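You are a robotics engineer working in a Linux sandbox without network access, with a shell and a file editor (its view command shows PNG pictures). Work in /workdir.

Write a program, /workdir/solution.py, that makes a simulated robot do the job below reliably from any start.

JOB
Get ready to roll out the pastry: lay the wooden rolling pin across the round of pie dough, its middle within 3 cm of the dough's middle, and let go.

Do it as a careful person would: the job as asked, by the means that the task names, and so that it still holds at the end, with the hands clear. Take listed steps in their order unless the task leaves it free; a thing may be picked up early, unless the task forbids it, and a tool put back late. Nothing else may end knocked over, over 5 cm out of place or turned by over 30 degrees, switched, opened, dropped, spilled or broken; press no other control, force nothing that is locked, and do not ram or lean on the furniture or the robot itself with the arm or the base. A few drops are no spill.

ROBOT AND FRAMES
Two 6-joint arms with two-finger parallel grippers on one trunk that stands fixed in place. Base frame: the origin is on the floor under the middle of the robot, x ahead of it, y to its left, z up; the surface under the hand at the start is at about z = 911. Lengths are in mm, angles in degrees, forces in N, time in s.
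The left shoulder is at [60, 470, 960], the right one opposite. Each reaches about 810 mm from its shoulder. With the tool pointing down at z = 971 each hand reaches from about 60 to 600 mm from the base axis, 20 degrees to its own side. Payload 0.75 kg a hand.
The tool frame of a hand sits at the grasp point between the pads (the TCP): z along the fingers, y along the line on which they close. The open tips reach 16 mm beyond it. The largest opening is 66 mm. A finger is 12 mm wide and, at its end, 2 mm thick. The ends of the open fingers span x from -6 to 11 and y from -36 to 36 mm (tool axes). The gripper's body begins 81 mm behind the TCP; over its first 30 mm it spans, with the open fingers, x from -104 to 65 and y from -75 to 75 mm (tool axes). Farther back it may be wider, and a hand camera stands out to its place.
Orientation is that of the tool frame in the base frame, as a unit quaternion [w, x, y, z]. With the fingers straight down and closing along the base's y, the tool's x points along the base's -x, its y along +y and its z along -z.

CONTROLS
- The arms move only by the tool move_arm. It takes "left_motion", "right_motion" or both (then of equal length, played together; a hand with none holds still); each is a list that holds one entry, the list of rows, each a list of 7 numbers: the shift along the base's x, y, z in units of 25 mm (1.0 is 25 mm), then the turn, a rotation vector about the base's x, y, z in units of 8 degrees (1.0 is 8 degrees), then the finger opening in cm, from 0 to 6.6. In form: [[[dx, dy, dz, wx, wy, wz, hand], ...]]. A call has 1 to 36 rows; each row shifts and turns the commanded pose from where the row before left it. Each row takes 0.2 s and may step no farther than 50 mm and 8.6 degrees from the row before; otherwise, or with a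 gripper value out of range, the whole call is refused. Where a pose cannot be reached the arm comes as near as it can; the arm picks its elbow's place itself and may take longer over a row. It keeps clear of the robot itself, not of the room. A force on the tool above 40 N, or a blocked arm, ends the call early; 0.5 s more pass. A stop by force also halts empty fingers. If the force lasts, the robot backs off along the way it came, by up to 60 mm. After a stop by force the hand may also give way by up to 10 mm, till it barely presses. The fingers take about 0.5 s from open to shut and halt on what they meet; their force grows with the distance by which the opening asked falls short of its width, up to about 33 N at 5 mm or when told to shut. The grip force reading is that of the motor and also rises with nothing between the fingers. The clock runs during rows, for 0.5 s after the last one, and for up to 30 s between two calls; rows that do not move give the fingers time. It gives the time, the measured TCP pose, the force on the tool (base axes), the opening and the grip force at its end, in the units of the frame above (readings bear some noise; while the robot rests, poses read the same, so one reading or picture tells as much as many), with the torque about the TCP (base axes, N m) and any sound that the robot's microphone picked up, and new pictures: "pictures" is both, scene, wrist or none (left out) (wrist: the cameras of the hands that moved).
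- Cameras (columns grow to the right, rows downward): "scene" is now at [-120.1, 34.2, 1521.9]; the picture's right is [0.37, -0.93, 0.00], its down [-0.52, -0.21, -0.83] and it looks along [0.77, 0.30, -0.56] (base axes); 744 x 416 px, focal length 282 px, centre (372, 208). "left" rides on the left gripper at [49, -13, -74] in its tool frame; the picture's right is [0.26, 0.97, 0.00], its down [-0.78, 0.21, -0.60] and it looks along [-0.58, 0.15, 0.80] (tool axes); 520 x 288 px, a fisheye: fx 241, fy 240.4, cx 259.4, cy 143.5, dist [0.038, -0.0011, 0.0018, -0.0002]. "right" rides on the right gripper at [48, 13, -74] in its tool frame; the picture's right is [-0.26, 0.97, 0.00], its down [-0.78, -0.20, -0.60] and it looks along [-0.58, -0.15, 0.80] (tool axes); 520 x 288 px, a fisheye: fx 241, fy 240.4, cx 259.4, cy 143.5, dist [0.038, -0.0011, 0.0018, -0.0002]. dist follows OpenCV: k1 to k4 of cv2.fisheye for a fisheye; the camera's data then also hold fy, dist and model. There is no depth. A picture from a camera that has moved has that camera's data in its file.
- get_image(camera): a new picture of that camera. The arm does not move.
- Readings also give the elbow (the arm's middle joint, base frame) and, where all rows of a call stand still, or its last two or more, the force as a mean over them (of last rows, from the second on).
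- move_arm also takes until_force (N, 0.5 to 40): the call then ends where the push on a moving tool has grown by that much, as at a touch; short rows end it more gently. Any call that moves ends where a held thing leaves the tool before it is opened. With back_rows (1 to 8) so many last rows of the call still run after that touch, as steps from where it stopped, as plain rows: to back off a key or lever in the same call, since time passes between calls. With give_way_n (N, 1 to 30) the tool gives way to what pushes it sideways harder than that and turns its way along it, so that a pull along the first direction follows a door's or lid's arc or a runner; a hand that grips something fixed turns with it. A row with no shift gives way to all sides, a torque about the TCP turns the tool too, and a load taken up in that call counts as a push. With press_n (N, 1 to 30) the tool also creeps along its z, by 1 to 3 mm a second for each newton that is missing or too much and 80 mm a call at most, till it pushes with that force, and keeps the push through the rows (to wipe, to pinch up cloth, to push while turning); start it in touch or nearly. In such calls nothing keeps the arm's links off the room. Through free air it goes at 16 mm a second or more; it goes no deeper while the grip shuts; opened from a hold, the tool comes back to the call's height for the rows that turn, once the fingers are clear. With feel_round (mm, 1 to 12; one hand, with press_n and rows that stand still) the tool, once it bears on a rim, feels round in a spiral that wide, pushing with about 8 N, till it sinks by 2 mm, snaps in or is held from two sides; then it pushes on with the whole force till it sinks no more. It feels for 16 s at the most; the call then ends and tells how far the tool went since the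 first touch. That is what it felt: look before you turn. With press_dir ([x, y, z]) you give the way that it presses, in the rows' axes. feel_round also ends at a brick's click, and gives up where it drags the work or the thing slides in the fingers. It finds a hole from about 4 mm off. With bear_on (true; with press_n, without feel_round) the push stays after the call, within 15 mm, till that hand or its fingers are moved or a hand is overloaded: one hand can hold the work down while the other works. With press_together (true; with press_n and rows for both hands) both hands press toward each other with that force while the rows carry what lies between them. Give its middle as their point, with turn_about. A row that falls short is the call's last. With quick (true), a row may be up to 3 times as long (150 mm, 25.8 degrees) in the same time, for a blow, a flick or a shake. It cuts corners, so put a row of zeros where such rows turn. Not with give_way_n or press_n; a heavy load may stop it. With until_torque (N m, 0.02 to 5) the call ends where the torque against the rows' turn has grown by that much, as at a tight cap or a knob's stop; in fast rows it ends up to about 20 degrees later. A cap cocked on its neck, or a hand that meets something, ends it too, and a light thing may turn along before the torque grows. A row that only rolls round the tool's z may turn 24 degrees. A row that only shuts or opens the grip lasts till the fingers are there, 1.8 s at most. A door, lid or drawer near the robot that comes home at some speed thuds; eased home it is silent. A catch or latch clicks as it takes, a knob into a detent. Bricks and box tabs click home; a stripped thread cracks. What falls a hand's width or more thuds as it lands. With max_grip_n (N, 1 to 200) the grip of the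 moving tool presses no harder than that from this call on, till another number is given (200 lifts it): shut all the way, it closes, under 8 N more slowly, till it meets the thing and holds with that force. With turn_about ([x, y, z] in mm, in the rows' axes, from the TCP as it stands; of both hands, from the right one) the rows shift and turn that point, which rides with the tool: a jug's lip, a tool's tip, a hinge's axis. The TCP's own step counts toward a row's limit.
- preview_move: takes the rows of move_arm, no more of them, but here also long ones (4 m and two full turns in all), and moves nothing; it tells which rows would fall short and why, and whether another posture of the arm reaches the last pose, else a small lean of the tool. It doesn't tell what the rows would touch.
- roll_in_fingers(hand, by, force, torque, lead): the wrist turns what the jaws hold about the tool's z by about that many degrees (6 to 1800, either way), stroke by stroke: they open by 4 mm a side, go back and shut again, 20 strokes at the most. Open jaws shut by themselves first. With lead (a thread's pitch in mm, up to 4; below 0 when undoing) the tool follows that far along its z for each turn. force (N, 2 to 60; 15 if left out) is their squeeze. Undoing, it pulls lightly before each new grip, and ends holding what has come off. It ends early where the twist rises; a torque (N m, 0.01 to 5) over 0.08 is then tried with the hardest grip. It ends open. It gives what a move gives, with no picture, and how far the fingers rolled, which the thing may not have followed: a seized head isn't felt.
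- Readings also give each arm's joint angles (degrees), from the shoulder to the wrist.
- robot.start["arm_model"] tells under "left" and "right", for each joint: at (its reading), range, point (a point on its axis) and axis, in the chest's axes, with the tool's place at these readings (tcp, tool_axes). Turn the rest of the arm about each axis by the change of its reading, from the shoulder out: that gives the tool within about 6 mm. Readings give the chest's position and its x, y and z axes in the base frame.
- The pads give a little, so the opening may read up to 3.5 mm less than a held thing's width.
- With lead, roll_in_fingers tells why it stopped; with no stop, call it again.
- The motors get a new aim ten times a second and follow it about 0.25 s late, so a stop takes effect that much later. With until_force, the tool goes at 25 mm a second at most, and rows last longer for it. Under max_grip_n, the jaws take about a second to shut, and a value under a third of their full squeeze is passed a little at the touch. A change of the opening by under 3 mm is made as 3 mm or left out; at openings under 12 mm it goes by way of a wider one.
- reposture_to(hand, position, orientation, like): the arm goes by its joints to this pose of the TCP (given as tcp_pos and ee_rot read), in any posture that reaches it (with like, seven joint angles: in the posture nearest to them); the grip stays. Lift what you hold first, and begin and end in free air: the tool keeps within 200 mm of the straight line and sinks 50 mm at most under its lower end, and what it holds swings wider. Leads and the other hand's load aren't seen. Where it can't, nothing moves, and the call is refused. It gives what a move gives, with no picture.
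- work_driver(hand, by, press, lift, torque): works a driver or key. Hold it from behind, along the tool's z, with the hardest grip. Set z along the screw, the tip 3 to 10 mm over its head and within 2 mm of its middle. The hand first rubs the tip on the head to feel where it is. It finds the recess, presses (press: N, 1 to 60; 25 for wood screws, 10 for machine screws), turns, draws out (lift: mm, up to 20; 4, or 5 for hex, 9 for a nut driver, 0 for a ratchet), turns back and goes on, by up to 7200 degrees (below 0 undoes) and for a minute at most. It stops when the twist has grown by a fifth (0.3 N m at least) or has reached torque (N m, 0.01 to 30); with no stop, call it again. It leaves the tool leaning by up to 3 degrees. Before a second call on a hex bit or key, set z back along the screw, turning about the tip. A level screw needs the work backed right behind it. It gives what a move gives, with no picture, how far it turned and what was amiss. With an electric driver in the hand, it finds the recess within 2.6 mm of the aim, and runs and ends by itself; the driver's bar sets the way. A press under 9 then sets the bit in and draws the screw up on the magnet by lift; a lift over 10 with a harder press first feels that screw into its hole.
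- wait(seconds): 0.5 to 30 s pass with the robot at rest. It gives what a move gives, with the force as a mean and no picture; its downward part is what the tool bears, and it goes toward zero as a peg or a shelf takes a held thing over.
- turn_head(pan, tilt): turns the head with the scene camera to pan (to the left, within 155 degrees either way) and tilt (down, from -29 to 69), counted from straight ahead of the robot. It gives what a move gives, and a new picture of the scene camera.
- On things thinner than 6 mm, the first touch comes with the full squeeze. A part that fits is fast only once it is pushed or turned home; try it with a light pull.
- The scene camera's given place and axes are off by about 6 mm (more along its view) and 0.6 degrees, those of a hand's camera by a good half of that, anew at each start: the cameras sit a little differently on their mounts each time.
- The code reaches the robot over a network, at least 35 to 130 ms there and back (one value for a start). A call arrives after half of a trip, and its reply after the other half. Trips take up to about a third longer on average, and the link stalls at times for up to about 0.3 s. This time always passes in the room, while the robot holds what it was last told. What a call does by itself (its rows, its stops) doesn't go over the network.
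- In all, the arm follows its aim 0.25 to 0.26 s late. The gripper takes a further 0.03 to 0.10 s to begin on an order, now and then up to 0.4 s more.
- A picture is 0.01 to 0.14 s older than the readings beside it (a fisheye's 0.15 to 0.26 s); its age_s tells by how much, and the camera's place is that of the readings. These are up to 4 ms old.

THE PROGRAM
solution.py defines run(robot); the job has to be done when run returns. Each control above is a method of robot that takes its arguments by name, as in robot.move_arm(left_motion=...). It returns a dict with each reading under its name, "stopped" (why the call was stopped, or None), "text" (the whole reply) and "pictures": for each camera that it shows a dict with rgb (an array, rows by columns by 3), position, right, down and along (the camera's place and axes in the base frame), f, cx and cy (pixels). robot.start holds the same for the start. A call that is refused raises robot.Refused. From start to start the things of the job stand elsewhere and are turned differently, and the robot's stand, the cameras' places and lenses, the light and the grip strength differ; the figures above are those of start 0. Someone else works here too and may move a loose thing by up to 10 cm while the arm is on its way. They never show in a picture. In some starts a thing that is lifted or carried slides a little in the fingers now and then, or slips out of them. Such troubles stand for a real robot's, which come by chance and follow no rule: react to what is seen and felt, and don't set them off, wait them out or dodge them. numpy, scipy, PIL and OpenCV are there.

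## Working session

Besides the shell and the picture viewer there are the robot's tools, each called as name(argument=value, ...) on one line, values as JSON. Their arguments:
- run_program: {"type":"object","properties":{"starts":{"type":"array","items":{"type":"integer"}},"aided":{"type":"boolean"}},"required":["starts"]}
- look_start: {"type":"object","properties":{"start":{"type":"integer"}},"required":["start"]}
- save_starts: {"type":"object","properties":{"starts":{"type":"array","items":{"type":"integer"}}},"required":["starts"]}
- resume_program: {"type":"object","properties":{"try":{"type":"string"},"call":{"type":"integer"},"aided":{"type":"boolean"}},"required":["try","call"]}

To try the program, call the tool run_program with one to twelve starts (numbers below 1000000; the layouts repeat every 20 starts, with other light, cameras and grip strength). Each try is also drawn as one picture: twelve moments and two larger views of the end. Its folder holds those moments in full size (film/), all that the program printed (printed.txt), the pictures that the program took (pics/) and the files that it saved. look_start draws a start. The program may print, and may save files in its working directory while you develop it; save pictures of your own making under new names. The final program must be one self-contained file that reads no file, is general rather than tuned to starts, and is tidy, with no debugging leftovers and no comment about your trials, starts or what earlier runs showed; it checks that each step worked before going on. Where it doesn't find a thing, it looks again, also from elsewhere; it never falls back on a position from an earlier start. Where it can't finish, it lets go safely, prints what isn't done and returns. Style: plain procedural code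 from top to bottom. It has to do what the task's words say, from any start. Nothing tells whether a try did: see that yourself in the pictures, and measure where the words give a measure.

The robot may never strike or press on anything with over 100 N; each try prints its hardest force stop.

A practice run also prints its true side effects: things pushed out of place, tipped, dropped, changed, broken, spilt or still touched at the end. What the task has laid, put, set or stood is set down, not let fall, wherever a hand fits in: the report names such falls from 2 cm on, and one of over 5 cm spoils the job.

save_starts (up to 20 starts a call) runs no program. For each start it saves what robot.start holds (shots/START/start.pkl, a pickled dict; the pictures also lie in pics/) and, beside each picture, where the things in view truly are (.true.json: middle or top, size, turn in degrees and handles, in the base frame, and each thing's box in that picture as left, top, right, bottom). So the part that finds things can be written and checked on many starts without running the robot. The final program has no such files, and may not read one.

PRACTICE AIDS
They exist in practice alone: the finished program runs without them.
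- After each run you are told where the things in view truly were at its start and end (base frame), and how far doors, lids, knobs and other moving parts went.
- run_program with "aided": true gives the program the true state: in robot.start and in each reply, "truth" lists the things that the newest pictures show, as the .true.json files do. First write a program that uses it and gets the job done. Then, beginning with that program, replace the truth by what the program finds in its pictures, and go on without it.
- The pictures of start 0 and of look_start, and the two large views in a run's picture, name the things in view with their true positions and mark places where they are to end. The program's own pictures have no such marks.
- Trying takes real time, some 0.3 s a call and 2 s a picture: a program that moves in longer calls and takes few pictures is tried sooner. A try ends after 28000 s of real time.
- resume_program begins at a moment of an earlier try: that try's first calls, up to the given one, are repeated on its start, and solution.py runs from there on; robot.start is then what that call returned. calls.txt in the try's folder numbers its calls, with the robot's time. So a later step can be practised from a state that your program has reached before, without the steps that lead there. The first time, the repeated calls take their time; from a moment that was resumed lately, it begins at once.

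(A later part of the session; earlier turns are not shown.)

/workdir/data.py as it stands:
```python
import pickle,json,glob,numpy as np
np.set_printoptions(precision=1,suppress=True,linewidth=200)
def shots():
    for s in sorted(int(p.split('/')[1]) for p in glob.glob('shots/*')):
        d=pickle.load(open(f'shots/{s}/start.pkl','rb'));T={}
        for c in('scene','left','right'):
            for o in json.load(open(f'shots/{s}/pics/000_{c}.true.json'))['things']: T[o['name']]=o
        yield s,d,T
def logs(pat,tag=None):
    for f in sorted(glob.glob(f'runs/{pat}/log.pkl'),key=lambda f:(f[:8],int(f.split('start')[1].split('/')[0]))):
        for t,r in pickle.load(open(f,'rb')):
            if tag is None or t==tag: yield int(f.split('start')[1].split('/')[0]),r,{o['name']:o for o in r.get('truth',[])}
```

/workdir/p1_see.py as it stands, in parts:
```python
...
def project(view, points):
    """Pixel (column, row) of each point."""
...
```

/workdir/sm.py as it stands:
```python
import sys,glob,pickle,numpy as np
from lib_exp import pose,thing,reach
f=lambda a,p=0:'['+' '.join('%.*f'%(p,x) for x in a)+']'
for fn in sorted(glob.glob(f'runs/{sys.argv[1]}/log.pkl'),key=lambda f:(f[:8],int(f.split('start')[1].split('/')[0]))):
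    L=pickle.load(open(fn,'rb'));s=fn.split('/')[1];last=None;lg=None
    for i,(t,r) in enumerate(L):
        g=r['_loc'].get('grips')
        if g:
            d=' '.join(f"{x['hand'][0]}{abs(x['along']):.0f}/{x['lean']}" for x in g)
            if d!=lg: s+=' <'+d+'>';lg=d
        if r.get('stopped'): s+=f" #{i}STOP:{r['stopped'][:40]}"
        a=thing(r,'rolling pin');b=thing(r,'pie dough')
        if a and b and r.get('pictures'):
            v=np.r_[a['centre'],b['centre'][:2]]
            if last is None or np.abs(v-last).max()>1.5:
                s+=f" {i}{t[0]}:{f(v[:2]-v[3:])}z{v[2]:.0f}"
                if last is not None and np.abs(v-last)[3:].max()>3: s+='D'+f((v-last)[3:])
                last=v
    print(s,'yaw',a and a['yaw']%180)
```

run_program(starts=[41,43,44,45,46,47,48,49,50,51,52,53], aided=true)

```text
start 41: the program ran to its end; ended at 51 s after 32 calls; force stops 0; side effects: none; picture: runs/014_start41/film.png
truly, at the start (base frame, mm): rolling pin middle [391.0, -6.0, 931.0], turned -90.0 degrees; pie dough middle [669.0, -50.0, 918.0]; baking unit top drawer middle [481.0, 140.0, 744.0], slid to 0.0 (shut 0.0, open 420.0); oven mode dial middle [224.0, -462.0, 817.0], turned to 0.0 degrees (shut 0.0, open 270.0)
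truly, at the end (base frame, mm): rolling pin middle [674.0, -51.0, 945.0], turned -84.0 degrees; pie dough middle [669.0, -50.0, 918.0]; front left hob knob middle [388.0, -528.0, 924.0], turned to 0.0 degrees (shut 0.0, open 180.0); back left hob knob middle [388.0, -618.0, 924.0], turned to 0.0 degrees (shut 0.0, open 180.0); back right hob knob middle [388.0, -708.0, 924.0], turned to 0.0 degrees (shut 0.0, open 180.0); oven mode dial middle [224.0, -462.0, 817.0], turned to 0.0 degrees (shut 0.0, open 270.0); cherry pie middle [575.0, 470.0, 939.0], turned -90.0 degrees; white pie dish middle [575.0, 470.0, 932.0], turned -90.0 degrees; hob grate middle [624.0, -484.0, 931.0], turned -90.0 degrees; front right hob knob middle [388.0, -798.0, 924.0], turned to 0.0 degrees (shut 0.0, open 180.0); pastry strip middle [476.0, 797.0, 916.0]
truly, parts that move: baking unit top drawer slides from 0 (shut) to 420 (open) mm: 0 at the start, 0 to 0 on the way, 0 at the end; oven mode dial turns from 0 (shut) to 270 (open) degrees: 0 at the start, 0 to 0 on the way, 0 at the end; front left hob knob turns from 0 (shut) to 180 (open) degrees: 0 at the start, 0 to 0 on the way, 0 at the end; back left hob knob turns from 0 (shut) to 180 (open) degrees: 0 at the start, 0 to 0 on the way, 0 at the end; back right hob knob turns from 0 (shut) to 180 (open) degrees: 0 at the start, 0 to 0 on the way, 0 at the end; front right hob knob turns from 0 (shut) to 180 (open) degrees: 0 at the start, 0 to 0 on the way, 0 at the end; baking unit middle drawer slides from 0 (shut) to 420 (open) mm: 0 at the start, 0 to 0 on the way, 0 at the end
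The pin lies across the dough, 27 mm from its middle.

start 43: the program ran to its end; ended at 192 s after 124 calls; force stops 2, the hardest at 40 N; side effects: none; picture: runs/014_start43/film.png
truly, at the start (base frame, mm): rolling pin middle [294.0, 49.0, 931.0], turned -90.0 degrees; pie dough middle [443.0, 77.0, 918.0]; baking unit top drawer middle [481.0, 240.0, 744.0], slid to 0.0 (shut 0.0, open 420.0); oven mode dial middle [224.0, -362.0, 817.0], turned to 0.0 degrees (shut 0.0, open 270.0); front left hob knob middle [388.0, -428.0, 924.0], turned to 0.0 degrees (shut 0.0, open 180.0); cherry pie middle [354.0, 570.0, 939.0], turned -90.0 degrees
truly, at the end (base frame, mm): rolling pin middle [775.0, 461.0, 937.0], turned -104.0 degrees; pie dough middle [443.0, 77.0, 918.0]; cherry pie middle [354.0, 570.0, 939.0], turned -90.0 degrees; front left hob knob middle [388.0, -428.0, 924.0], turned to 0.0 degrees (shut 0.0, open 180.0); back left hob knob middle [388.0, -518.0, 924.0], turned to 0.0 degrees (shut 0.0, open 180.0); white pie dish middle [354.0, 570.0, 932.0], turned -90.0 degrees; back right hob knob middle [388.0, -608.0, 924.0], turned to 0.0 degrees (shut 0.0, open 180.0); front right hob knob middle [388.0, -698.0, 924.0], turned to 0.0 degrees (shut 0.0, open 180.0); oven mode dial middle [224.0, -362.0, 817.0], turned to 0.0 degrees (shut 0.0, open 270.0); flour bowl middle [588.0, 531.0, 944.0], turned -103.0 degrees; hob grate middle [624.0, -384.0, 931.0], turned -90.0 degrees; egg wash ramekin middle [559.0, 675.0, 933.0], turned -90.0 degrees; oven temperature dial middle [224.0, -702.0, 817.0], turned to 0.0 degrees (shut 0.0, open 260.0)
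truly, parts that move: baking unit top drawer slides from 0 (shut) to 420 (open) mm: 0 at the start, 0 to 0 on the way, 0 at the end; oven mode dial turns from 0 (shut) to 270 (open) degrees: 0 at the start, 0 to 0 on the way, 0 at the end; front left hob knob turns from 0 (shut) to 180 (open) degrees: 0 at the start, 0 to 0 on the way, 0 at the end; back left hob knob turns from 0 (shut) to 180 (open) degrees: 0 at the start, 0 to 0 on the way, 0 at the end; back right hob knob turns from 0 (shut) to 180 (open) degrees: 0 at the start, 0 to 0 on the way, 0 at the end; front right hob knob turns from 0 (shut) to 180 (open) degrees: 0 at the start, 0 to 0 on the way, 0 at the end; oven temperature dial turns from 0 (shut) to 260 (open) degrees: 0 at the start, 0 to 0 on the way, 0 at the end; baking unit middle drawer slides from 0 (shut) to 420 (open) mm: 0 at the start, 0 to 0 on the way, 0 at the end
Starting over: the fingers missed the pin
Starting over: the pin slipped or was held up on its way
Not done: the pin lies 508 mm from the dough's middle; the arms cannot reach both the pin and the dough

start 44: the program ran to its end; ended at 56 s after 34 calls; force stops 0; side effects: none; picture: runs/014_start44/film.png
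truly, at the start (base frame, mm): rolling pin middle [342.0, 82.0, 931.0], turned -90.0 degrees; pie dough middle [494.0, 89.0, 918.0]; cherry pie middle [435.0, 515.0, 939.0], turned -90.0 degrees; white pie dish middle [435.0, 515.0, 932.0], turned -90.0 degrees; baking unit top drawer middle [481.0, 240.0, 744.0], slid to 0.0 (shut 0.0, open 420.0); front left hob knob middle [388.0, -428.0, 924.0], turned to 0.0 degrees (shut 0.0, open 180.0); oven mode dial middle [224.0, -362.0, 817.0], turned to 0.0 degrees (shut 0.0, open 270.0)
truly, at the end (base frame, mm): rolling pin middle [480.0, 94.0, 941.0], turned -106.0 degrees; pie dough middle [495.0, 89.0, 918.0]; front left hob knob middle [388.0, -428.0, 924.0], turned to 0.0 degrees (shut 0.0, open 180.0); back left hob knob middle [388.0, -518.0, 924.0], turned to 0.0 degrees (shut 0.0, open 180.0); cherry pie middle [435.0, 515.0, 939.0], turned -90.0 degrees; white pie dish middle [435.0, 515.0, 932.0], turned -90.0 degrees; back right hob knob middle [388.0, -608.0, 924.0], turned to 0.0 degrees (shut 0.0, open 180.0); front right hob knob middle [388.0, -698.0, 924.0], turned to 0.0 degrees (shut 0.0, open 180.0); oven mode dial middle [224.0, -362.0, 817.0], turned to 0.0 degrees (shut 0.0, open 270.0); hob grate middle [623.0, -384.0, 931.0], turned -90.0 degrees; oven temperature dial middle [224.0, -702.0, 817.0], turned to 0.0 degrees (shut 0.0, open 260.0); flour bowl middle [680.0, 475.0, 944.0], turned -90.0 degrees; egg wash ramekin middle [640.0, 620.0, 933.0], turned -90.0 degrees; pastry strip middle [336.0, 842.0, 916.0]
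truly, parts that move: baking unit top drawer slides from 0 (shut) to 420 (open) mm: 0 at the start, 0 to 0 on the way, 0 at the end; front left hob knob turns from 0 (shut) to 180 (open) degrees: 0 at the start, 0 to 0 on the way, 0 at the end; oven mode dial turns from 0 (shut) to 270 (open) degrees: 0 at the start, 0 to 0 on the way, 0 at the end; back left hob knob turns from 0 (shut) to 180 (open) degrees: 0 at the start, 0 to 0 on the way, 0 at the end; back right hob knob turns from 0 (shut) to 180 (open) degrees: 0 at the start, 0 to 0 on the way, 0 at the end; front right hob knob turns from 0 (shut) to 180 (open) degrees: 0 at the start, 0 to 0 on the way, 0 at the end; oven temperature dial turns from 0 (shut) to 260 (open) degrees: 0 at the start, 0 to 0 on the way, 0 at the end; baking unit middle drawer slides from 0 (shut) to 420 (open) mm: 0 at the start, 0 to 0 on the way, 0 at the end
The pin lies across the dough, 10 mm from its middle.

start 45: the program ran to its end; ended at 60 s after 43 calls; force stops 0; side effects: none; picture: runs/014_start45/film.png
truly, at the start (base frame, mm): rolling pin middle [431.0, 60.0, 931.0], turned -90.0 degrees; pie dough middle [594.0, 193.0, 918.0]; cherry pie middle [483.0, 520.0, 939.0], turned -90.0 degrees; white pie dish middle [483.0, 520.0, 932.0], turned -90.0 degrees; baking unit top drawer middle [481.0, 190.0, 744.0], slid to 0.0 (shut 0.0, open 420.0)
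truly, at the end (base frame, mm): rolling pin middle [581.0, 182.0, 943.0], turned -39.0 degrees; pie dough middle [594.0, 193.0, 918.0]; front left hob knob middle [388.0, -478.0, 924.0], turned to 0.0 degrees (shut 0.0, open 180.0); back left hob knob middle [388.0, -568.0, 924.0], turned to 0.0 degrees (shut 0.0, open 180.0); cherry pie middle [483.0, 520.0, 939.0], turned -90.0 degrees; back right hob knob middle [388.0, -658.0, 924.0], turned to 0.0 degrees (shut 0.0, open 180.0); white pie dish middle [483.0, 520.0, 932.0], turned -90.0 degrees; oven mode dial middle [224.0, -412.0, 817.0], turned to 0.0 degrees (shut 0.0, open 270.0); front right hob knob middle [388.0, -748.0, 924.0], turned to 0.0 degrees (shut 0.0, open 180.0); hob grate middle [624.0, -434.0, 931.0], turned -90.0 degrees
truly, parts that move: baking unit top drawer slides from 0 (shut) to 420 (open) mm: 0 at the start, 0 to 0 on the way, 0 at the end; front left hob knob turns from 0 (shut) to 180 (open) degrees: 0 at the start, 0 to 0 on the way, 0 at the end; back left hob knob turns from 0 (shut) to 180 (open) degrees: 0 at the start, 0 to 0 on the way, 0 at the end; back right hob knob turns from 0 (shut) to 180 (open) degrees: 0 at the start, 0 to 0 on the way, 0 at the end; oven mode dial turns from 0 (shut) to 270 (open) degrees: 0 at the start, 0 to 0 on the way, 0 at the end; front right hob knob turns from 0 (shut) to 180 (open) degrees: 0 at the start, 0 to 0 on the way, 0 at the end; oven temperature dial turns from 0 (shut) to 260 (open) degrees: 0 at the start, 0 to 0 on the way, 0 at the end
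The pin lies across the dough, 10 mm from its middle.

start 46: the program ran to its end; ended at 101 s after 68 calls; force stops 1, the hardest at 47 N; side effects: none; picture: runs/014_start46/film.png
truly, at the start (base frame, mm): rolling pin middle [333.0, 53.0, 931.0], turned -90.0 degrees; pie dough middle [554.0, 19.0, 918.0]; cherry pie middle [386.0, 470.0, 939.0], turned -90.0 degrees; white pie dish middle [386.0, 470.0, 932.0], turned -90.0 degrees; baking unit top drawer middle [481.0, 140.0, 744.0], slid to 0.0 (shut 0.0, open 420.0)
truly, at the end (base frame, mm): rolling pin middle [557.0, 20.0, 943.0], turned -92.0 degrees; pie dough middle [554.0, 19.0, 918.0]; cherry pie middle [386.0, 470.0, 939.0], turned -90.0 degrees; white pie dish middle [386.0, 470.0, 932.0], turned -90.0 degrees; front left hob knob middle [388.0, -528.0, 924.0], turned to 0.0 degrees (shut 0.0, open 180.0); back left hob knob middle [388.0, -618.0, 924.0], turned to 0.0 degrees (shut 0.0, open 180.0); back right hob knob middle [388.0, -708.0, 924.0], turned to 0.0 degrees (shut 0.0, open 180.0); oven mode dial middle [224.0, -462.0, 817.0], turned to 0.0 degrees (shut 0.0, open 270.0); egg wash ramekin middle [591.0, 575.0, 933.0], turned -90.0 degrees; hob grate middle [623.0, -484.0, 931.0], turned -90.0 degrees; flour bowl middle [631.0, 430.0, 944.0], turned -90.0 degrees; pastry strip middle [286.0, 797.0, 916.0]; pastry strip middle [333.0, 796.0, 916.0]; front right hob knob middle [388.0, -798.0, 924.0], turned to 0.0 degrees (shut 0.0, open 180.0); pastry strip middle [378.0, 800.0, 916.0]; pastry strip middle [426.0, 797.0, 916.0]
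truly, parts that move: baking unit top drawer slides from 0 (shut) to 420 (open) mm: 0 at the start, 0 to 0 on the way, 0 at the end; front left hob knob turns from 0 (shut) to 180 (open) degrees: 0 at the start, 0 to 0 on the way, 0 at the end; back left hob knob turns from 0 (shut) to 180 (open) degrees: 0 at the start, 0 to 0 on the way, 0 at the end; back right hob knob turns from 0 (shut) to 180 (open) degrees: 0 at the start, 0 to 0 on the way, 0 at the end; oven mode dial turns from 0 (shut) to 270 (open) degrees: 0 at the start, 0 to 0 on the way, 0 at the end; front right hob knob turns from 0 (shut) to 180 (open) degrees: 0 at the start, 0 to 0 on the way, 0 at the end
Starting over: a hand's camera does not see the pin
Starting over: a hand's camera does not see the pin
The pin lies across the dough, 10 mm from its middle.

start 47: the program ran to its end; ended at 58 s after 37 calls; force stops 0; side effects: none; picture: runs/014_start47/film.png
truly, at the start (base frame, mm): rolling pin middle [300.0, 161.0, 931.0], turned -90.0 degrees; pie dough middle [599.0, 116.0, 918.0]; front left hob knob middle [388.0, -328.0, 924.0], turned to 0.0 degrees (shut 0.0, open 180.0); oven mode dial middle [224.0, -262.0, 817.0], turned to 0.0 degrees (shut 0.0, open 270.0); cherry pie middle [435.0, 631.0, 939.0], turned -90.0 degrees; baking unit top drawer middle [481.0, 340.0, 744.0], slid to 0.0 (shut 0.0, open 420.0); white pie dish middle [435.0, 631.0, 932.0], turned -90.0 degrees; back left hob knob middle [388.0, -418.0, 924.0], turned to 0.0 degrees (shut 0.0, open 180.0); hob grate middle [623.0, -284.0, 931.0], turned -90.0 degrees
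truly, at the end (base frame, mm): rolling pin middle [591.0, 105.0, 944.0], turned -50.0 degrees; pie dough middle [599.0, 116.0, 918.0]; back right hob knob middle [388.0, -508.0, 924.0], turned to 0.0 degrees (shut 0.0, open 180.0); back left hob knob middle [388.0, -418.0, 924.0], turned to 0.0 degrees (shut 0.0, open 180.0); front right hob knob middle [388.0, -598.0, 924.0], turned to 0.0 degrees (shut 0.0, open 180.0); front left hob knob middle [388.0, -328.0, 924.0], turned to 0.0 degrees (shut 0.0, open 180.0); cherry pie middle [435.0, 631.0, 939.0], turned -90.0 degrees; white pie dish middle [435.0, 631.0, 932.0], turned -90.0 degrees; oven temperature dial middle [224.0, -602.0, 817.0], turned to 0.0 degrees (shut 0.0, open 260.0); oven mode dial middle [224.0, -262.0, 817.0], turned to 0.0 degrees (shut 0.0, open 270.0); hob grate middle [623.0, -642.0, 931.0], turned -90.0 degrees; hob grate middle [623.0, -284.0, 931.0], turned -90.0 degrees
truly, parts that move: front left hob knob turns from 0 (shut) to 180 (open) degrees: 0 at the start, 0 to 0 on the way, 0 at the end; oven mode dial turns from 0 (shut) to 270 (open) degrees: 0 at the start, 0 to 0 on the way, 0 at the end; baking unit top drawer slides from 0 (shut) to 420 (open) mm: 0 at the start, 0 to 0 on the way, 0 at the end; back left hob knob turns from 0 (shut) to 180 (open) degrees: 0 at the start, 0 to 0 on the way, 0 at the end; back right hob knob turns from 0 (shut) to 180 (open) degrees: 0 at the start, 0 to 0 on the way, 0 at the end; front right hob knob turns from 0 (shut) to 180 (open) degrees: 0 at the start, 0 to 0 on the way, 0 at the end; oven temperature dial turns from 0 (shut) to 260 (open) degrees: 0 at the start, 0 to 0 on the way, 0 at the end
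Not done: the pin lies 518 mm from the dough's middle; the arms cannot reach both the pin and the dough

start 48: the program ran to its end; ended at 56 s after 35 calls; force stops 0; side effects: none; picture: runs/014_start48/film.png
truly, at the start (base frame, mm): rolling pin middle [425.0, 84.0, 931.0], turned -90.0 degrees; pie dough middle [587.0, 179.0, 918.0]; oven mode dial middle [224.0, -362.0, 817.0], turned to 0.0 degrees (shut 0.0, open 270.0); front left hob knob middle [388.0, -428.0, 924.0], turned to 0.0 degrees (shut 0.0, open 180.0); baking unit top drawer middle [481.0, 240.0, 744.0], slid to 0.0 (shut 0.0, open 420.0); cherry pie middle [486.0, 570.0, 939.0], turned -90.0 degrees
truly, at the end (base frame, mm): rolling pin middle [588.0, 182.0, 944.0], turned -57.0 degrees; pie dough middle [587.0, 179.0, 918.0]; front left hob knob middle [388.0, -428.0, 924.0], turned to 0.0 degrees (shut 0.0, open 180.0); back left hob knob middle [388.0, -518.0, 924.0], turned to 0.0 degrees (shut 0.0, open 180.0); back right hob knob middle [388.0, -608.0, 924.0], turned to 0.0 degrees (shut 0.0, open 180.0); cherry pie middle [486.0, 570.0, 939.0], turned -90.0 degrees; white pie dish middle [486.0, 570.0, 932.0], turned -90.0 degrees; front right hob knob middle [388.0, -698.0, 924.0], turned to 0.0 degrees (shut 0.0, open 180.0); oven mode dial middle [224.0, -362.0, 817.0], turned to 0.0 degrees (shut 0.0, open 270.0); hob grate middle [623.0, -384.0, 931.0], turned -90.0 degrees; oven temperature dial middle [224.0, -702.0, 817.0], turned to 0.0 degrees (shut 0.0, open 260.0)
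truly, parts that move: oven mode dial turns from 0 (shut) to 270 (open) degrees: 0 at the start, 0 to 0 on the way, 0 at the end; front left hob knob turns from 0 (shut) to 180 (open) degrees: 0 at the start, 0 to 0 on the way, 0 at the end; baking unit top drawer slides from 0 (shut) to 420 (open) mm: 0 at the start, 0 to 0 on the way, 0 at the end; back left hob knob turns from 0 (shut) to 180 (open) degrees: 0 at the start, 0 to 0 on the way, 0 at the end; back right hob knob turns from 0 (shut) to 180 (open) degrees: 0 at the start, 0 to 0 on the way, 0 at the end; front right hob knob turns from 0 (shut) to 180 (open) degrees: 0 at the start, 0 to 0 on the way, 0 at the end; oven temperature dial turns from 0 (shut) to 260 (open) degrees: 0 at the start, 0 to 0 on the way, 0 at the end
Not done: the pin lies 416 mm from the dough's middle; the arms cannot reach both the pin and the dough

start 49: the program ran to its end; ended at 58 s after 37 calls; force stops 0; side effects: none; picture: runs/014_start49/film.png
truly, at the start (base frame, mm): rolling pin middle [327.0, 148.0, 931.0], turned -90.0 degrees; pie dough middle [563.0, 89.0, 918.0]; back left hob knob middle [388.0, -468.0, 924.0], turned to 0.0 degrees (shut 0.0, open 180.0); back right hob knob middle [388.0, -558.0, 924.0], turned to 0.0 degrees (shut 0.0, open 180.0); front left hob knob middle [388.0, -378.0, 924.0], turned to 0.0 degrees (shut 0.0, open 180.0); front right hob knob middle [388.0, -648.0, 924.0], turned to 0.0 degrees (shut 0.0, open 180.0); baking unit top drawer middle [481.0, 290.0, 744.0], slid to 0.0 (shut 0.0, open 420.0); cherry pie middle [377.0, 620.0, 939.0], turned -90.0 degrees; oven mode dial middle [224.0, -312.0, 817.0], turned to 0.0 degrees (shut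 0.0, open 270.0); white pie dish middle [377.0, 620.0, 932.0], turned -90.0 degrees; oven temperature dial middle [224.0, -652.0, 817.0], turned to 0.0 degrees (shut 0.0, open 260.0); hob grate middle [624.0, -334.0, 931.0], turned -90.0 degrees; flour bowl middle [622.0, 580.0, 944.0], turned -90.0 degrees; hob grate middle [624.0, -692.0, 931.0], turned -90.0 degrees; pastry ruler middle [731.0, 410.0, 911.0], turned 165.0 degrees
truly, at the end (base frame, mm): rolling pin middle [559.0, 98.0, 945.0], turned -125.0 degrees; pie dough middle [563.0, 89.0, 918.0]; back left hob knob middle [388.0, -468.0, 924.0], turned to 0.0 degrees (shut 0.0, open 180.0); back right hob knob middle [388.0, -558.0, 924.0], turned to 0.0 degrees (shut 0.0, open 180.0); front left hob knob middle [388.0, -378.0, 924.0], turned to 0.0 degrees (shut 0.0, open 180.0); cherry pie middle [377.0, 620.0, 939.0], turned -90.0 degrees; white pie dish middle [377.0, 620.0, 932.0], turned -90.0 degrees; front right hob knob middle [388.0, -648.0, 924.0], turned to 0.0 degrees (shut 0.0, open 180.0); oven mode dial middle [224.0, -312.0, 817.0], turned to 0.0 degrees (shut 0.0, open 270.0); oven temperature dial middle [224.0, -652.0, 817.0], turned to 0.0 degrees (shut 0.0, open 260.0); flour bowl middle [622.0, 580.0, 944.0], turned -90.0 degrees; hob grate middle [624.0, -334.0, 931.0], turned -90.0 degrees
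truly, parts that move: back left hob knob turns from 0 (shut) to 180 (open) degrees: 0 at the start, 0 to 0 on the way, 0 at the end; back right hob knob turns from 0 (shut) to 180 (open) degrees: 0 at the start, 0 to 0 on the way, 0 at the end; front left hob knob turns from 0 (shut) to 180 (open) degrees: 0 at the start, 0 to 0 on the way, 0 at the end; front right hob knob turns from 0 (shut) to 180 (open) degrees: 0 at the start, 0 to 0 on the way, 0 at the end; baking unit top drawer slides from 0 (shut) to 420 (open) mm: 0 at the start, 0 to 0 on the way, 0 at the end; oven mode dial turns from 0 (shut) to 270 (open) degrees: 0 at the start, 0 to 0 on the way, 0 at the end; oven temperature dial turns from 0 (shut) to 260 (open) degrees: 0 at the start, 0 to 0 on the way, 0 at the end
Not done: the pin lies 497 mm from the dough's middle; the arms cannot reach both the pin and the dough

start 50: the program ran to its end; ended at 60 s after 41 calls; force stops 0; side effects: none; picture: runs/014_start50/film.png
truly, at the start (base frame, mm): rolling pin middle [354.0, 161.0, 931.0], turned -90.0 degrees; pie dough middle [558.0, 78.0, 918.0]; front left hob knob middle [388.0, -428.0, 924.0], turned to 0.0 degrees (shut 0.0, open 180.0); back left hob knob middle [388.0, -518.0, 924.0], turned to 0.0 degrees (shut 0.0, open 180.0); back right hob knob middle [388.0, -608.0, 924.0], turned to 0.0 degrees (shut 0.0, open 180.0); front right hob knob middle [388.0, -698.0, 924.0], turned to 0.0 degrees (shut 0.0, open 180.0); oven mode dial middle [224.0, -362.0, 817.0], turned to 0.0 degrees (shut 0.0, open 270.0); cherry pie middle [371.0, 570.0, 939.0], turned -90.0 degrees; white pie dish middle [371.0, 570.0, 932.0], turned -90.0 degrees; hob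 grate middle [624.0, -384.0, 931.0], turned -90.0 degrees; oven temperature dial middle [224.0, -702.0, 817.0], turned to 0.0 degrees (shut 0.0, open 260.0); baking unit top drawer middle [481.0, 240.0, 744.0], slid to 0.0 (shut 0.0, open 420.0)
truly, at the end (base frame, mm): rolling pin middle [534.0, 49.0, 942.0], turned -102.0 degrees; pie dough middle [558.0, 79.0, 918.0]; cherry pie middle [371.0, 570.0, 939.0], turned -90.0 degrees; front left hob knob middle [388.0, -428.0, 924.0], turned to 0.0 degrees (shut 0.0, open 180.0); back left hob knob middle [388.0, -518.0, 924.0], turned to 0.0 degrees (shut 0.0, open 180.0); white pie dish middle [371.0, 570.0, 932.0], turned -90.0 degrees; back right hob knob middle [388.0, -608.0, 924.0], turned to 0.0 degrees (shut 0.0, open 180.0); front right hob knob middle [388.0, -698.0, 924.0], turned to 0.0 degrees (shut 0.0, open 180.0); oven mode dial middle [224.0, -362.0, 817.0], turned to 0.0 degrees (shut 0.0, open 270.0); flour bowl middle [616.0, 530.0, 944.0], turned -90.0 degrees; hob grate middle [624.0, -384.0, 931.0], turned -90.0 degrees; egg wash ramekin middle [576.0, 675.0, 933.0], turned -90.0 degrees; oven temperature dial middle [224.0, -702.0, 817.0], turned to 0.0 degrees (shut 0.0, open 260.0)
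truly, parts that move: front left hob knob turns from 0 (shut) to 180 (open) degrees: 0 at the start, 0 to 0 on the way, 0 at the end; back left hob knob turns from 0 (shut) to 180 (open) degrees: 0 at the start, 0 to 0 on the way, 0 at the end; back right hob knob turns from 0 (shut) to 180 (open) degrees: 0 at the start, 0 to 0 on the way, 0 at the end; front right hob knob turns from 0 (shut) to 180 (open) degrees: 0 at the start, 0 to 0 on the way, 0 at the end; oven mode dial turns from 0 (shut) to 270 (open) degrees: 0 at the start, 0 to 0 on the way, 0 at the end; oven temperature dial turns from 0 (shut) to 260 (open) degrees: 0 at the start, 0 to 0 on the way, 0 at the end; baking unit top drawer slides from 0 (shut) to 420 (open) mm: 0 at the start, 0 to 0 on the way, 0 at the end
Not done: the pin lies 508 mm from the dough's middle; the arms cannot reach both the pin and the dough

start 51: the program ran to its end; ended at 156 s after 100 calls; force stops 0; side effects: none; picture: runs/014_start51/film.png
truly, at the start (base frame, mm): rolling pin middle [444.0, 116.0, 931.0], turned -90.0 degrees; pie dough middle [563.0, 249.0, 918.0]; cherry pie middle [475.0, 570.0, 939.0], turned -90.0 degrees; white pie dish middle [475.0, 570.0, 932.0], turned -90.0 degrees; flour bowl middle [720.0, 530.0, 944.0], turned -90.0 degrees; baking unit top drawer middle [481.0, 240.0, 744.0], slid to 0.0 (shut 0.0, open 420.0); oven mode dial middle [224.0, -362.0, 817.0], turned to 0.0 degrees (shut 0.0, open 270.0); front left hob knob middle [388.0, -428.0, 924.0], turned to 0.0 degrees (shut 0.0, open 180.0); egg wash ramekin middle [680.0, 675.0, 933.0], turned -90.0 degrees
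truly, at the end (base frame, mm): rolling pin middle [561.0, 249.0, 944.0], turned -41.0 degrees; pie dough middle [563.0, 249.0, 918.0]; front left hob knob middle [388.0, -428.0, 924.0], turned to 0.0 degrees (shut 0.0, open 180.0); back left hob knob middle [388.0, -518.0, 924.0], turned to 0.0 degrees (shut 0.0, open 180.0); back right hob knob middle [388.0, -608.0, 924.0], turned to 0.0 degrees (shut 0.0, open 180.0); cherry pie middle [475.0, 570.0, 939.0], turned -90.0 degrees; white pie dish middle [475.0, 570.0, 932.0], turned -90.0 degrees; front right hob knob middle [388.0, -698.0, 924.0], turned to 0.0 degrees (shut 0.0, open 180.0); oven mode dial middle [224.0, -362.0, 817.0], turned to 0.0 degrees (shut 0.0, open 270.0); hob grate middle [624.0, -384.0, 931.0], turned -90.0 degrees; oven temperature dial middle [224.0, -702.0, 817.0], turned to 0.0 degrees (shut 0.0, open 260.0)
truly, parts that move: baking unit top drawer slides from 0 (shut) to 420 (open) mm: 0 at the start, 0 to 0 on the way, 0 at the end; oven mode dial turns from 0 (shut) to 270 (open) degrees: 0 at the start, 0 to 0 on the way, 0 at the end; front left hob knob turns from 0 (shut) to 180 (open) degrees: 0 at the start, 0 to 0 on the way, 0 at the end; back left hob knob turns from 0 (shut) to 180 (open) degrees: 0 at the start, 0 to 0 on the way, 0 at the end; back right hob knob turns from 0 (shut) to 180 (open) degrees: 0 at the start, 0 to 0 on the way, 0 at the end; front right hob knob turns from 0 (shut) to 180 (open) degrees: 0 at the start, 0 to 0 on the way, 0 at the end; oven temperature dial turns from 0 (shut) to 260 (open) degrees: 0 at the start, 0 to 0 on the way, 0 at the end
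The pin lies across the dough, 12 mm from its middle.

start 52: the program ran to its end; ended at 129 s after 92 calls; force stops 0; side effects: none; picture: runs/014_start52/film.png
truly, at the start (base frame, mm): rolling pin middle [347.0, 84.0, 931.0], turned -90.0 degrees; pie dough middle [533.0, 183.0, 918.0]; front left hob knob middle [388.0, -478.0, 924.0], turned to 0.0 degrees (shut 0.0, open 180.0); back left hob knob middle [388.0, -568.0, 924.0], turned to 0.0 degrees (shut 0.0, open 180.0); back right hob knob middle [388.0, -658.0, 924.0], turned to 0.0 degrees (shut 0.0, open 180.0); oven mode dial middle [224.0, -412.0, 817.0], turned to 0.0 degrees (shut 0.0, open 270.0); cherry pie middle [490.0, 520.0, 939.0], turned -90.0 degrees; front right hob knob middle [388.0, -748.0, 924.0], turned to 0.0 degrees (shut 0.0, open 180.0); white pie dish middle [490.0, 520.0, 932.0], turned -90.0 degrees; hob grate middle [624.0, -434.0, 931.0], turned -90.0 degrees; oven temperature dial middle [224.0, -752.0, 817.0], turned to 0.0 degrees (shut 0.0, open 260.0)
truly, at the end (base frame, mm): rolling pin middle [527.0, 178.0, 941.0], turned -139.0 degrees; pie dough middle [534.0, 183.0, 918.0]; front left hob knob middle [388.0, -478.0, 924.0], turned to 0.0 degrees (shut 0.0, open 180.0); back left hob knob middle [388.0, -568.0, 924.0], turned to 0.0 degrees (shut 0.0, open 180.0); cherry pie middle [490.0, 520.0, 939.0], turned -90.0 degrees; back right hob knob middle [388.0, -658.0, 924.0], turned to 0.0 degrees (shut 0.0, open 180.0); white pie dish middle [490.0, 520.0, 932.0], turned -90.0 degrees; oven mode dial middle [224.0, -412.0, 817.0], turned to 0.0 degrees (shut 0.0, open 270.0); front right hob knob middle [388.0, -748.0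, 924.0], turned to 0.0 degrees (shut 0.0, open 180.0); hob grate middle [624.0, -434.0, 931.0], turned -90.0 degrees; oven temperature dial middle [224.0, -752.0, 817.0], turned to 0.0 degrees (shut 0.0, open 260.0)
truly, parts that move: front left hob knob turns from 0 (shut) to 180 (open) degrees: 0 at the start, 0 to 0 on the way, 0 at the end; back left hob knob turns from 0 (shut) to 180 (open) degrees: 0 at the start, 0 to 0 on the way, 0 at the end; back right hob knob turns from 0 (shut) to 180 (open) degrees: 0 at the start, 0 to 0 on the way, 0 at the end; oven mode dial turns from 0 (shut) to 270 (open) degrees: 0 at the start, 0 to 0 on the way, 0 at the end; front right hob knob turns from 0 (shut) to 180 (open) degrees: 0 at the start, 0 to 0 on the way, 0 at the end; oven temperature dial turns from 0 (shut) to 260 (open) degrees: 0 at the start, 0 to 0 on the way, 0 at the end; baking unit top drawer slides from 0 (shut) to 420 (open) mm: 0 at the start, 0 to 0 on the way, 0 at the end; baking unit middle drawer slides from 0 (shut) to 420 (open) mm: 0 at the start, 0 to 0 on the way, 0 at the end
The pin lies across the dough, 5 mm from its middle.

start 53: the program ran to its end; ended at 56 s after 35 calls; force stops 0; side effects: none; picture: runs/014_start53/film.png
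truly, at the start (base frame, mm): rolling pin middle [295.0, 122.0, 931.0], turned -90.0 degrees; pie dough middle [434.0, 25.0, 918.0]; cherry pie middle [373.0, 520.0, 939.0], turned -90.0 degrees; baking unit top drawer middle [481.0, 190.0, 744.0], slid to 0.0 (shut 0.0, open 420.0); white pie dish middle [373.0, 520.0, 932.0], turned -90.0 degrees
truly, at the end (base frame, mm): rolling pin middle [438.0, 22.0, 945.0], turned -113.0 degrees; pie dough middle [434.0, 25.0, 918.0]; cherry pie middle [373.0, 520.0, 939.0], turned -90.0 degrees; front left hob knob middle [388.0, -478.0, 924.0], turned to 0.0 degrees (shut 0.0, open 180.0); white pie dish middle [373.0, 520.0, 932.0], turned -90.0 degrees; back left hob knob middle [388.0, -568.0, 924.0], turned to 0.0 degrees (shut 0.0, open 180.0); back right hob knob middle [388.0, -658.0, 924.0], turned to 0.0 degrees (shut 0.0, open 180.0); oven mode dial middle [224.0, -412.0, 817.0], turned to 0.0 degrees (shut 0.0, open 270.0); front right hob knob middle [388.0, -748.0, 924.0], turned to 0.0 degrees (shut 0.0, open 180.0); flour bowl middle [618.0, 480.0, 944.0], turned -90.0 degrees; hob grate middle [623.0, -434.0, 931.0], turned -90.0 degrees; egg wash ramekin middle [578.0, 625.0, 933.0], turned -90.0 degrees; pastry strip middle [321.0, 846.0, 916.0]
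truly, parts that move: baking unit top drawer slides from 0 (shut) to 420 (open) mm: 0 at the start, 0 to 0 on the way, 0 at the end; front left hob knob turns from 0 (shut) to 180 (open) degrees: 0 at the start, 0 to 0 on the way, 0 at the end; back left hob knob turns from 0 (shut) to 180 (open) degrees: 0 at the start, 0 to 0 on the way, 0 at the end; back right hob knob turns from 0 (shut) to 180 (open) degrees: 0 at the start, 0 to 0 on the way, 0 at the end; oven mode dial turns from 0 (shut) to 270 (open) degrees: 0 at the start, 0 to 0 on the way, 0 at the end; front right hob knob turns from 0 (shut) to 180 (open) degrees: 0 at the start, 0 to 0 on the way, 0 at the end; oven temperature dial turns from 0 (shut) to 260 (open) degrees: 0 at the start, 0 to 0 on the way, 0 at the end
The pin lies across the dough, 18 mm from its middle.
```

```bash
cd /workdir && python sm.py '014*'
```

```text
014_start41 0s:[-278 44]z931 <l195/28 r195/10> 21c:[0 2]z969 24l:[5 -1]z945 yaw 96.0
014_start43 0s:[-149 -28]z931 <l195/0 r195/0> 14l:[-162 -28]z931 21s:[-159 -28]z931 37c:[4 3]z972 43c:[-6 0]z973 48l:[-5 0]z943 <l0/0> 80c:[298 431]z991 94c:[-32 -16]z971 108c:[307 429]z984 #111STOP:stopped in row 2 (left hand): the force  #113STOP:stopped in row 2 (left hand): the force  116l:[331 384]z937 yaw 76.0
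014_start44 0s:[-152 -7]z931 <l135/0 r195/10> 18c:[0 3]z969 23c:[-14 5]z970 27l:[-15 5]z941 yaw 74.0
014_start45 0s:[-163 -133]z931 <l0/28> 24c:[7 5]z971 29c:[-3 1]z972 32c:[-11 -10]z970 36l:[-13 -11]z943 yaw 141.0
014_start46 0s:[-221 34]z931 <l195/0 r195/10> #9STOP:stopped in row 1 (right hand): the force #11STOP:stopped in row 2 (right hand): the force #27STOP:stopped in row 2 (right hand): the force 57c:[-2 1]z969 61l:[3 1]z943 yaw 88.0
014_start47 0s:[-299 45]z931 <l0/28> 25c:[-9 -6]z975 29l:[-7 -10]z944 yaw 130.0
014_start48 0s:[-162 -95]z931 <l0/28> 23c:[-1 4]z968 27l:[2 3]z944 yaw 123.0
014_start49 0s:[-236 59]z931 <l135/0 r195/10> 22c:[6 0]z974 26c:[-3 6]z975 30l:[-4 9]z945 yaw 55.0
014_start50 0s:[-204 83]z931 <l195/0 r195/20> 20c:[-4 -3]z970 24c:[-19 -3]z969 30c:[-24 -26]z969 34l:[-24 -30]z942 yaw 78.0
014_start51 0s:[-119 -133]z931 <l0/20> 23c:[4 7]z969 27l:[7 8]z944 57c:[-13 -3]z978 60c:[-20 -11]z974 64l:[-22 -11]z944 89c:[-4 -1]z973 93l:[-2 0]z944 yaw 139.0
014_start52 0s:[-186 -99]z931 <l135/0 r195/28> 22c:[-6 -4]z975 33c:[-77 -69]z975 37c:[-37 -28]z978 44c:[-87 -77]z974 48l:[-89 -80]z938 <l0/0> 81c:[-6 -3]z968 85l:[-7 -4]z941 yaw 41.0
014_start53 0s:[-139 97]z931 <l195/0 r165/0> 24c:[2 -4]z969 28l:[4 -3]z945 yaw 67.0
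```

```bash
cd /workdir && cat > t11.py <<'E'
from data import *
from p1_see import *
from PIL import Image,ImageDraw
import sys
out=[]
for fn in sorted(glob.glob('runs/014*/log.pkl')):
    L=pickle.load(open(fn,'rb'));row=[]
    a=[x for x in L if x[0]=='survey'];c=[x for x in L if 'look_at_load' in x[0]]
    k=[i for i,x in enumerate(L) if 'set_down' in x[0]][0];e=[x for x in L[k:] if x[0]=='survey']
    for t,r in (a[0],c[0],e[0]):
        T={o['name']:o for o in r['truth']};v=r['pictures']['scene']
        u,w=project(v,np.array(T['pie dough']['centre'])).astype(int)
        im=Image.fromarray(v['rgb'][w-28:w+24,u-36:u+36]).resize((216,156),Image.BICUBIC);ImageDraw.Draw(im).text((2,2),fn[14:16],fill=(0,120,0));row.append(np.array(im))
    out.append(np.hstack(row))
Image.fromarray(np.vstack([np.hstack(out[i:i+2]) for i in range(0,12,2)])).save('pics/d1.png')
E
python t11.py
```

```text
(no output)
```

View /workdir/pics/d1.png

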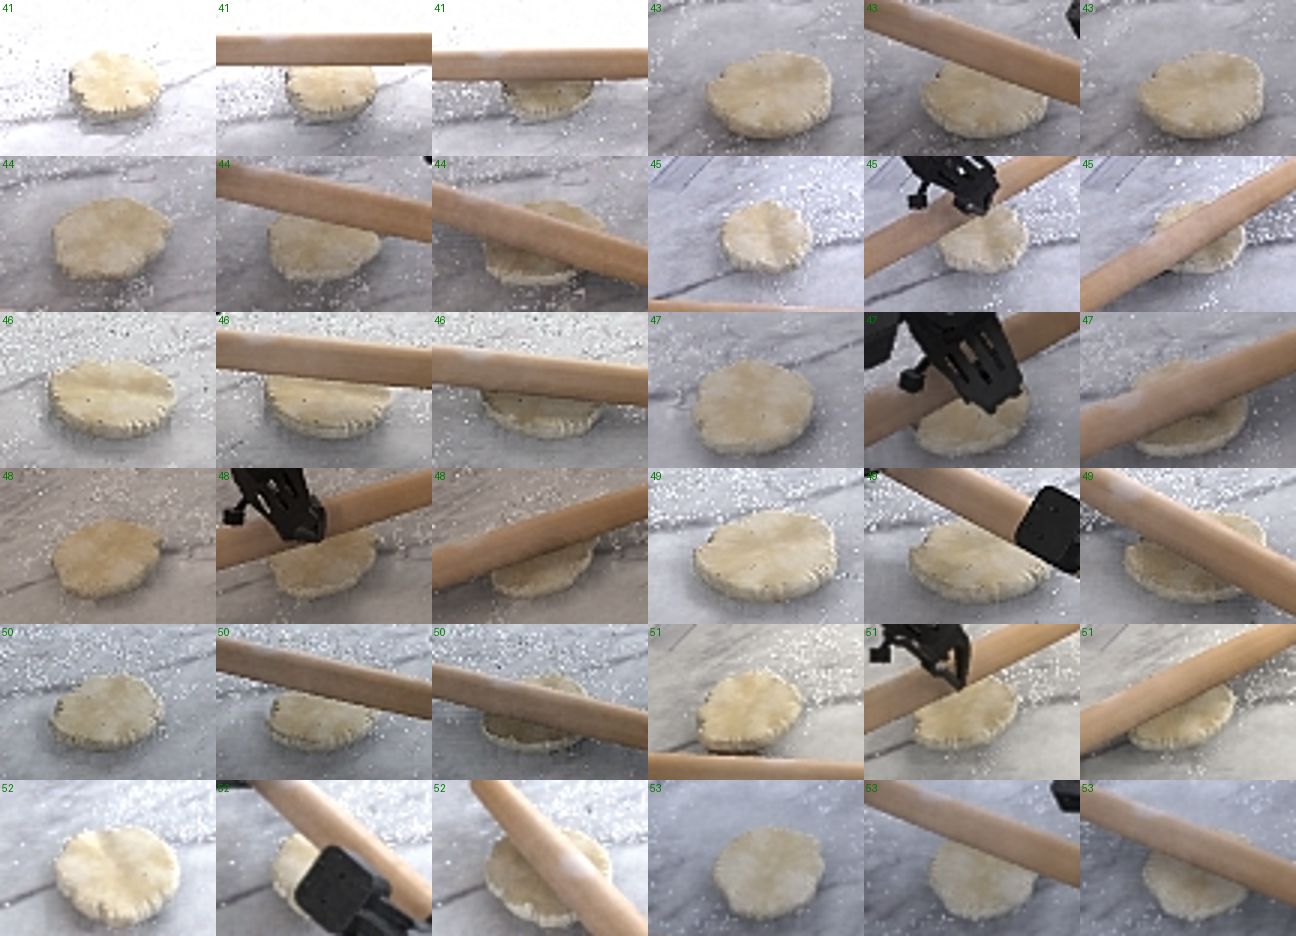

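```bash
cd /workdir && python tr.py 014_start43 3 15; python tr.py 014_start46 3 13; python tr.py 014_start46 22 28; python - <<'E'
import pickle
from PIL import Image
import numpy as np
o=[]
for s,ids in((43,(6,9)),(46,(6,10))):
    L=pickle.load(open(f'runs/014_start{s}/log.pkl','rb'))
    P=[r for t,r in L if 'left' in (r.get('pictures') or {}) and t!='start'][:2]
    for r in P: o.append(np.hstack([r['pictures'][h]['rgb'] for h in('left','right')]))
Image.fromarray(np.vstack(o)).save('pics/d2.png')
E
```

```text
   GRIPS l s195 l0 sh[0 0 0] tu[0 0 0] r s-195 l0 sh[0 0 0] tu[0 0 0]
3 7.9 take_pin/move |l [281 235 1043] e[-7 5 7] F[-8 9 -4] o66 |r [280 -157 1042] e[-5 -3 5] F[-8 -11 -7] o66
4 9.1 take_pin/settle/move |l [291 228 995] e[3 -2 4] F[1 0 6] o66 |r [285 -152 996] e[1 3 4] F[1 0 6] o66
5 10.1 take_pin/hold_still |l [291 228 994] F[1 1 6] o66 |r [286 -152 996] F[1 1 7] o66 PIN[294 49 931] y90 t0 D[443 77]
   GRIPS l s195 l0 sh[6 -0 23] tu[0 7 5] r s-195 l0 sh[17 -0 -1] tu[-0 1 -1]
6 12.5 take_pin/settle/move |l [291 231 997] e[-2 1 -4] F[-8 10 -4] o66 |r [299 -154 975] e[-2 0 -3] F[-4 -3 3] o66
7 14.4 take_pin/move |l [293 229 971] e[0 -1 3] F[1 -1 7] o66 |r [302 -154 945] e[1 1 2] F[0 2 6] o66
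8 15.4 take_pin/hold_still |l [293 229 970] F[1 -1 7] o66 |r [302 -154 945] F[1 2 6] o66 PIN[294 49 931] y90 t0 D[443 77]
   GRIPS l s195 l0 sh[8 -0 22] tu[-0 5 5] r s-195 l0 sh[16 -0 -5] tu[0 1 -2]
9 17.4 take_pin/settle/move |l [296 230 959] e[1 -0 0] F[-1 -1 6] o66 |r [302 -154 932] e[1 0 1] F[1 2 6] o66
10 18.4 take_pin/hold_still |l [296 230 958] F[-0 -2 6] o44 |r [302 -155 931] F[-3 -1 2] o44
11 20.4 take_pin/hold_still |l [297 229 965] F[-2 2 19] o0 |r [302 -155 930] F[3 4 6] o32
12 24.0 set_down/hold_still |r [302 -155 930] F[0 1 7] o32
13 27.6 set_down/hold_still |r [302 -155 930] F[0 1 6] o32
14 29.6 let_go/hold_still |l [297 229 958] F[-3 2 2] o66 |r [302 -154 930] F[5 7 3] o66 PIN[281 49 931] y92 t30 D[443 77]
15 30.5 let_go/move |l [295 231 964] e[-1 2 -8] F[-3 5 -6] o66 |r [300 -157 934] e[-2 -2 -10] F[-4 -4 -7] o66
   GRIPS l s195 l0 sh[0 0 0] tu[0 0 0] r s-195 l10 sh[0 0 0] tu[0 0 0]
3 7.8 take_pin/move |l [333 250 1034] e[-1 6 -3] F[-11 9 -4] o66 |r [329 -146 1038] e[-7 -4 1] F[-11 -11 -6] o66
4 8.7 take_pin/settle/move |l [337 241 998] e[3 -3 6] F[3 -2 7] o66 |r [337 -138 1000] e[1 4 8] F[3 2 6] o66
5 9.5 take_pin/settle/move |l [334 244 990] e[-0 -0 -2] F[4 -2 6] o66 |r [334 -142 992] e[-1 0 -0] F[2 3 7] o66
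6 10.4 take_pin/hold_still |l [333 244 989] F[4 -2 7] o66 |r [334 -142 991] F[-1 -0 5] o66 PIN[333 53 931] y90 t0 D[554 19]
   GRIPS l s195 l0 sh[-3 -0 4] tu[0 -3 2] r s-195 l10 sh[-0 -0 -63] tu[-0 -3 -0]
7 13.1 take_pin/settle/move |l [330 242 974] e[-1 -2 -9] F[12 -12 1] o66 |r [337 -143 926] e[1 -0 10] F[-0 -0 22] o65
8 13.8 take_pin/settle/move |l [331 244 982] e[0 -0 -0] F[10 -9 1] o66 |r [337 -142 926] e[2 -0 10] F[-2 -3 34] o64
9 14.7 take_pin/settle/move |l [331 245 983] e[0 1 0] F[-5 4 -4] o66 |r [337 -142 926] e[2 0 10] F[2 4 3] o66 STOP stopped in row 1 (right hand): the force on the tool passed its limit at 47 N (the reading
10 15.5 take_pin/settle/move |l [331 245 983] e[-0 0 0] F[-1 0 1] o66 |r [337 -142 926] e[2 0 10] F[-6 -7 7] o66
11 16.7 take_pin/move |l [331 244 979] e[-0 -0 30] F[-7 5 -7] o66 |r [339 -141 926] e[3 1 44] F[4 3 3] o66 STOP stopped in row 2 (right hand): the force on the tool changed by as much as was asked; the 
12 17.7 take_pin/hold_still |l [330 245 980] F[-9 8 -7] o66 |r [339 -141 926] F[4 3 2] o66 PIN[333 53 931] y90 t0 D[554 19]
   GRIPS l s195 l0 sh[-2 -0 4] tu[0 -3 1] r s-195 l10 sh[-0 -0 -63] tu[-0 -3 -0]
13 19.7 let_go/hold_still |l [330 245 980] F[-8 7 -6] o66 |r [339 -141 926] F[3 2 2] o66 PIN[333 53 931] y90 t0 D[554 19]
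   GRIPS l s195 l0 sh[0 0 0] tu[0 0 0] r s-195 l10 sh[0 0 0] tu[0 0 0]
22 33.6 take_pin/settle/move |l [335 239 998] e[2 -5 6] F[3 -1 6] o66 |r [336 -137 998] e[1 5 6] F[3 2 7] o66
23 34.3 take_pin/settle/move |l [333 243 990] e[-0 -1 -2] F[1 -4 7] o66 |r [334 -141 990] e[-1 1 -2] F[4 4 6] o66
24 35.2 take_pin/hold_still |l [333 243 990] F[3 -4 6] o66 |r [334 -141 989] F[5 6 7] o66 PIN[333 53 931] y90 t0 D[554 19]
   GRIPS l s195 l0 sh[-2 -0 5] tu[-0 -3 2] r s-195 l10 sh[-0 -0 -56] tu[-0 -5 -0]
25 37.8 take_pin/settle/move |l [333 245 976] e[2 0 -8] F[9 -9 4] o66 |r [335 -144 926] e[-0 -1 3] F[1 2 10] o66
26 38.5 take_pin/settle/move |l [331 244 980] e[0 0 -4] F[13 -10 3] o66 |r [336 -143 926] e[0 -1 3] F[-7 -7 10] o65
27 39.7 take_pin/move |l [332 245 975] e[1 1 25] F[4 -2 -2] o66 |r [334 -145 927] e[-1 -2 38] F[-10 -10 -4] o66 STOP stopped in row 2 (right hand): the force on the tool changed by as much as was asked; the 
28 40.7 take_pin/hold_still |l [332 245 975] F[6 -4 -0] o66 |r [334 -146 928] F[-10 -11 -4] o66 PIN[333 53 931] y90 t0 D[554 19]
```

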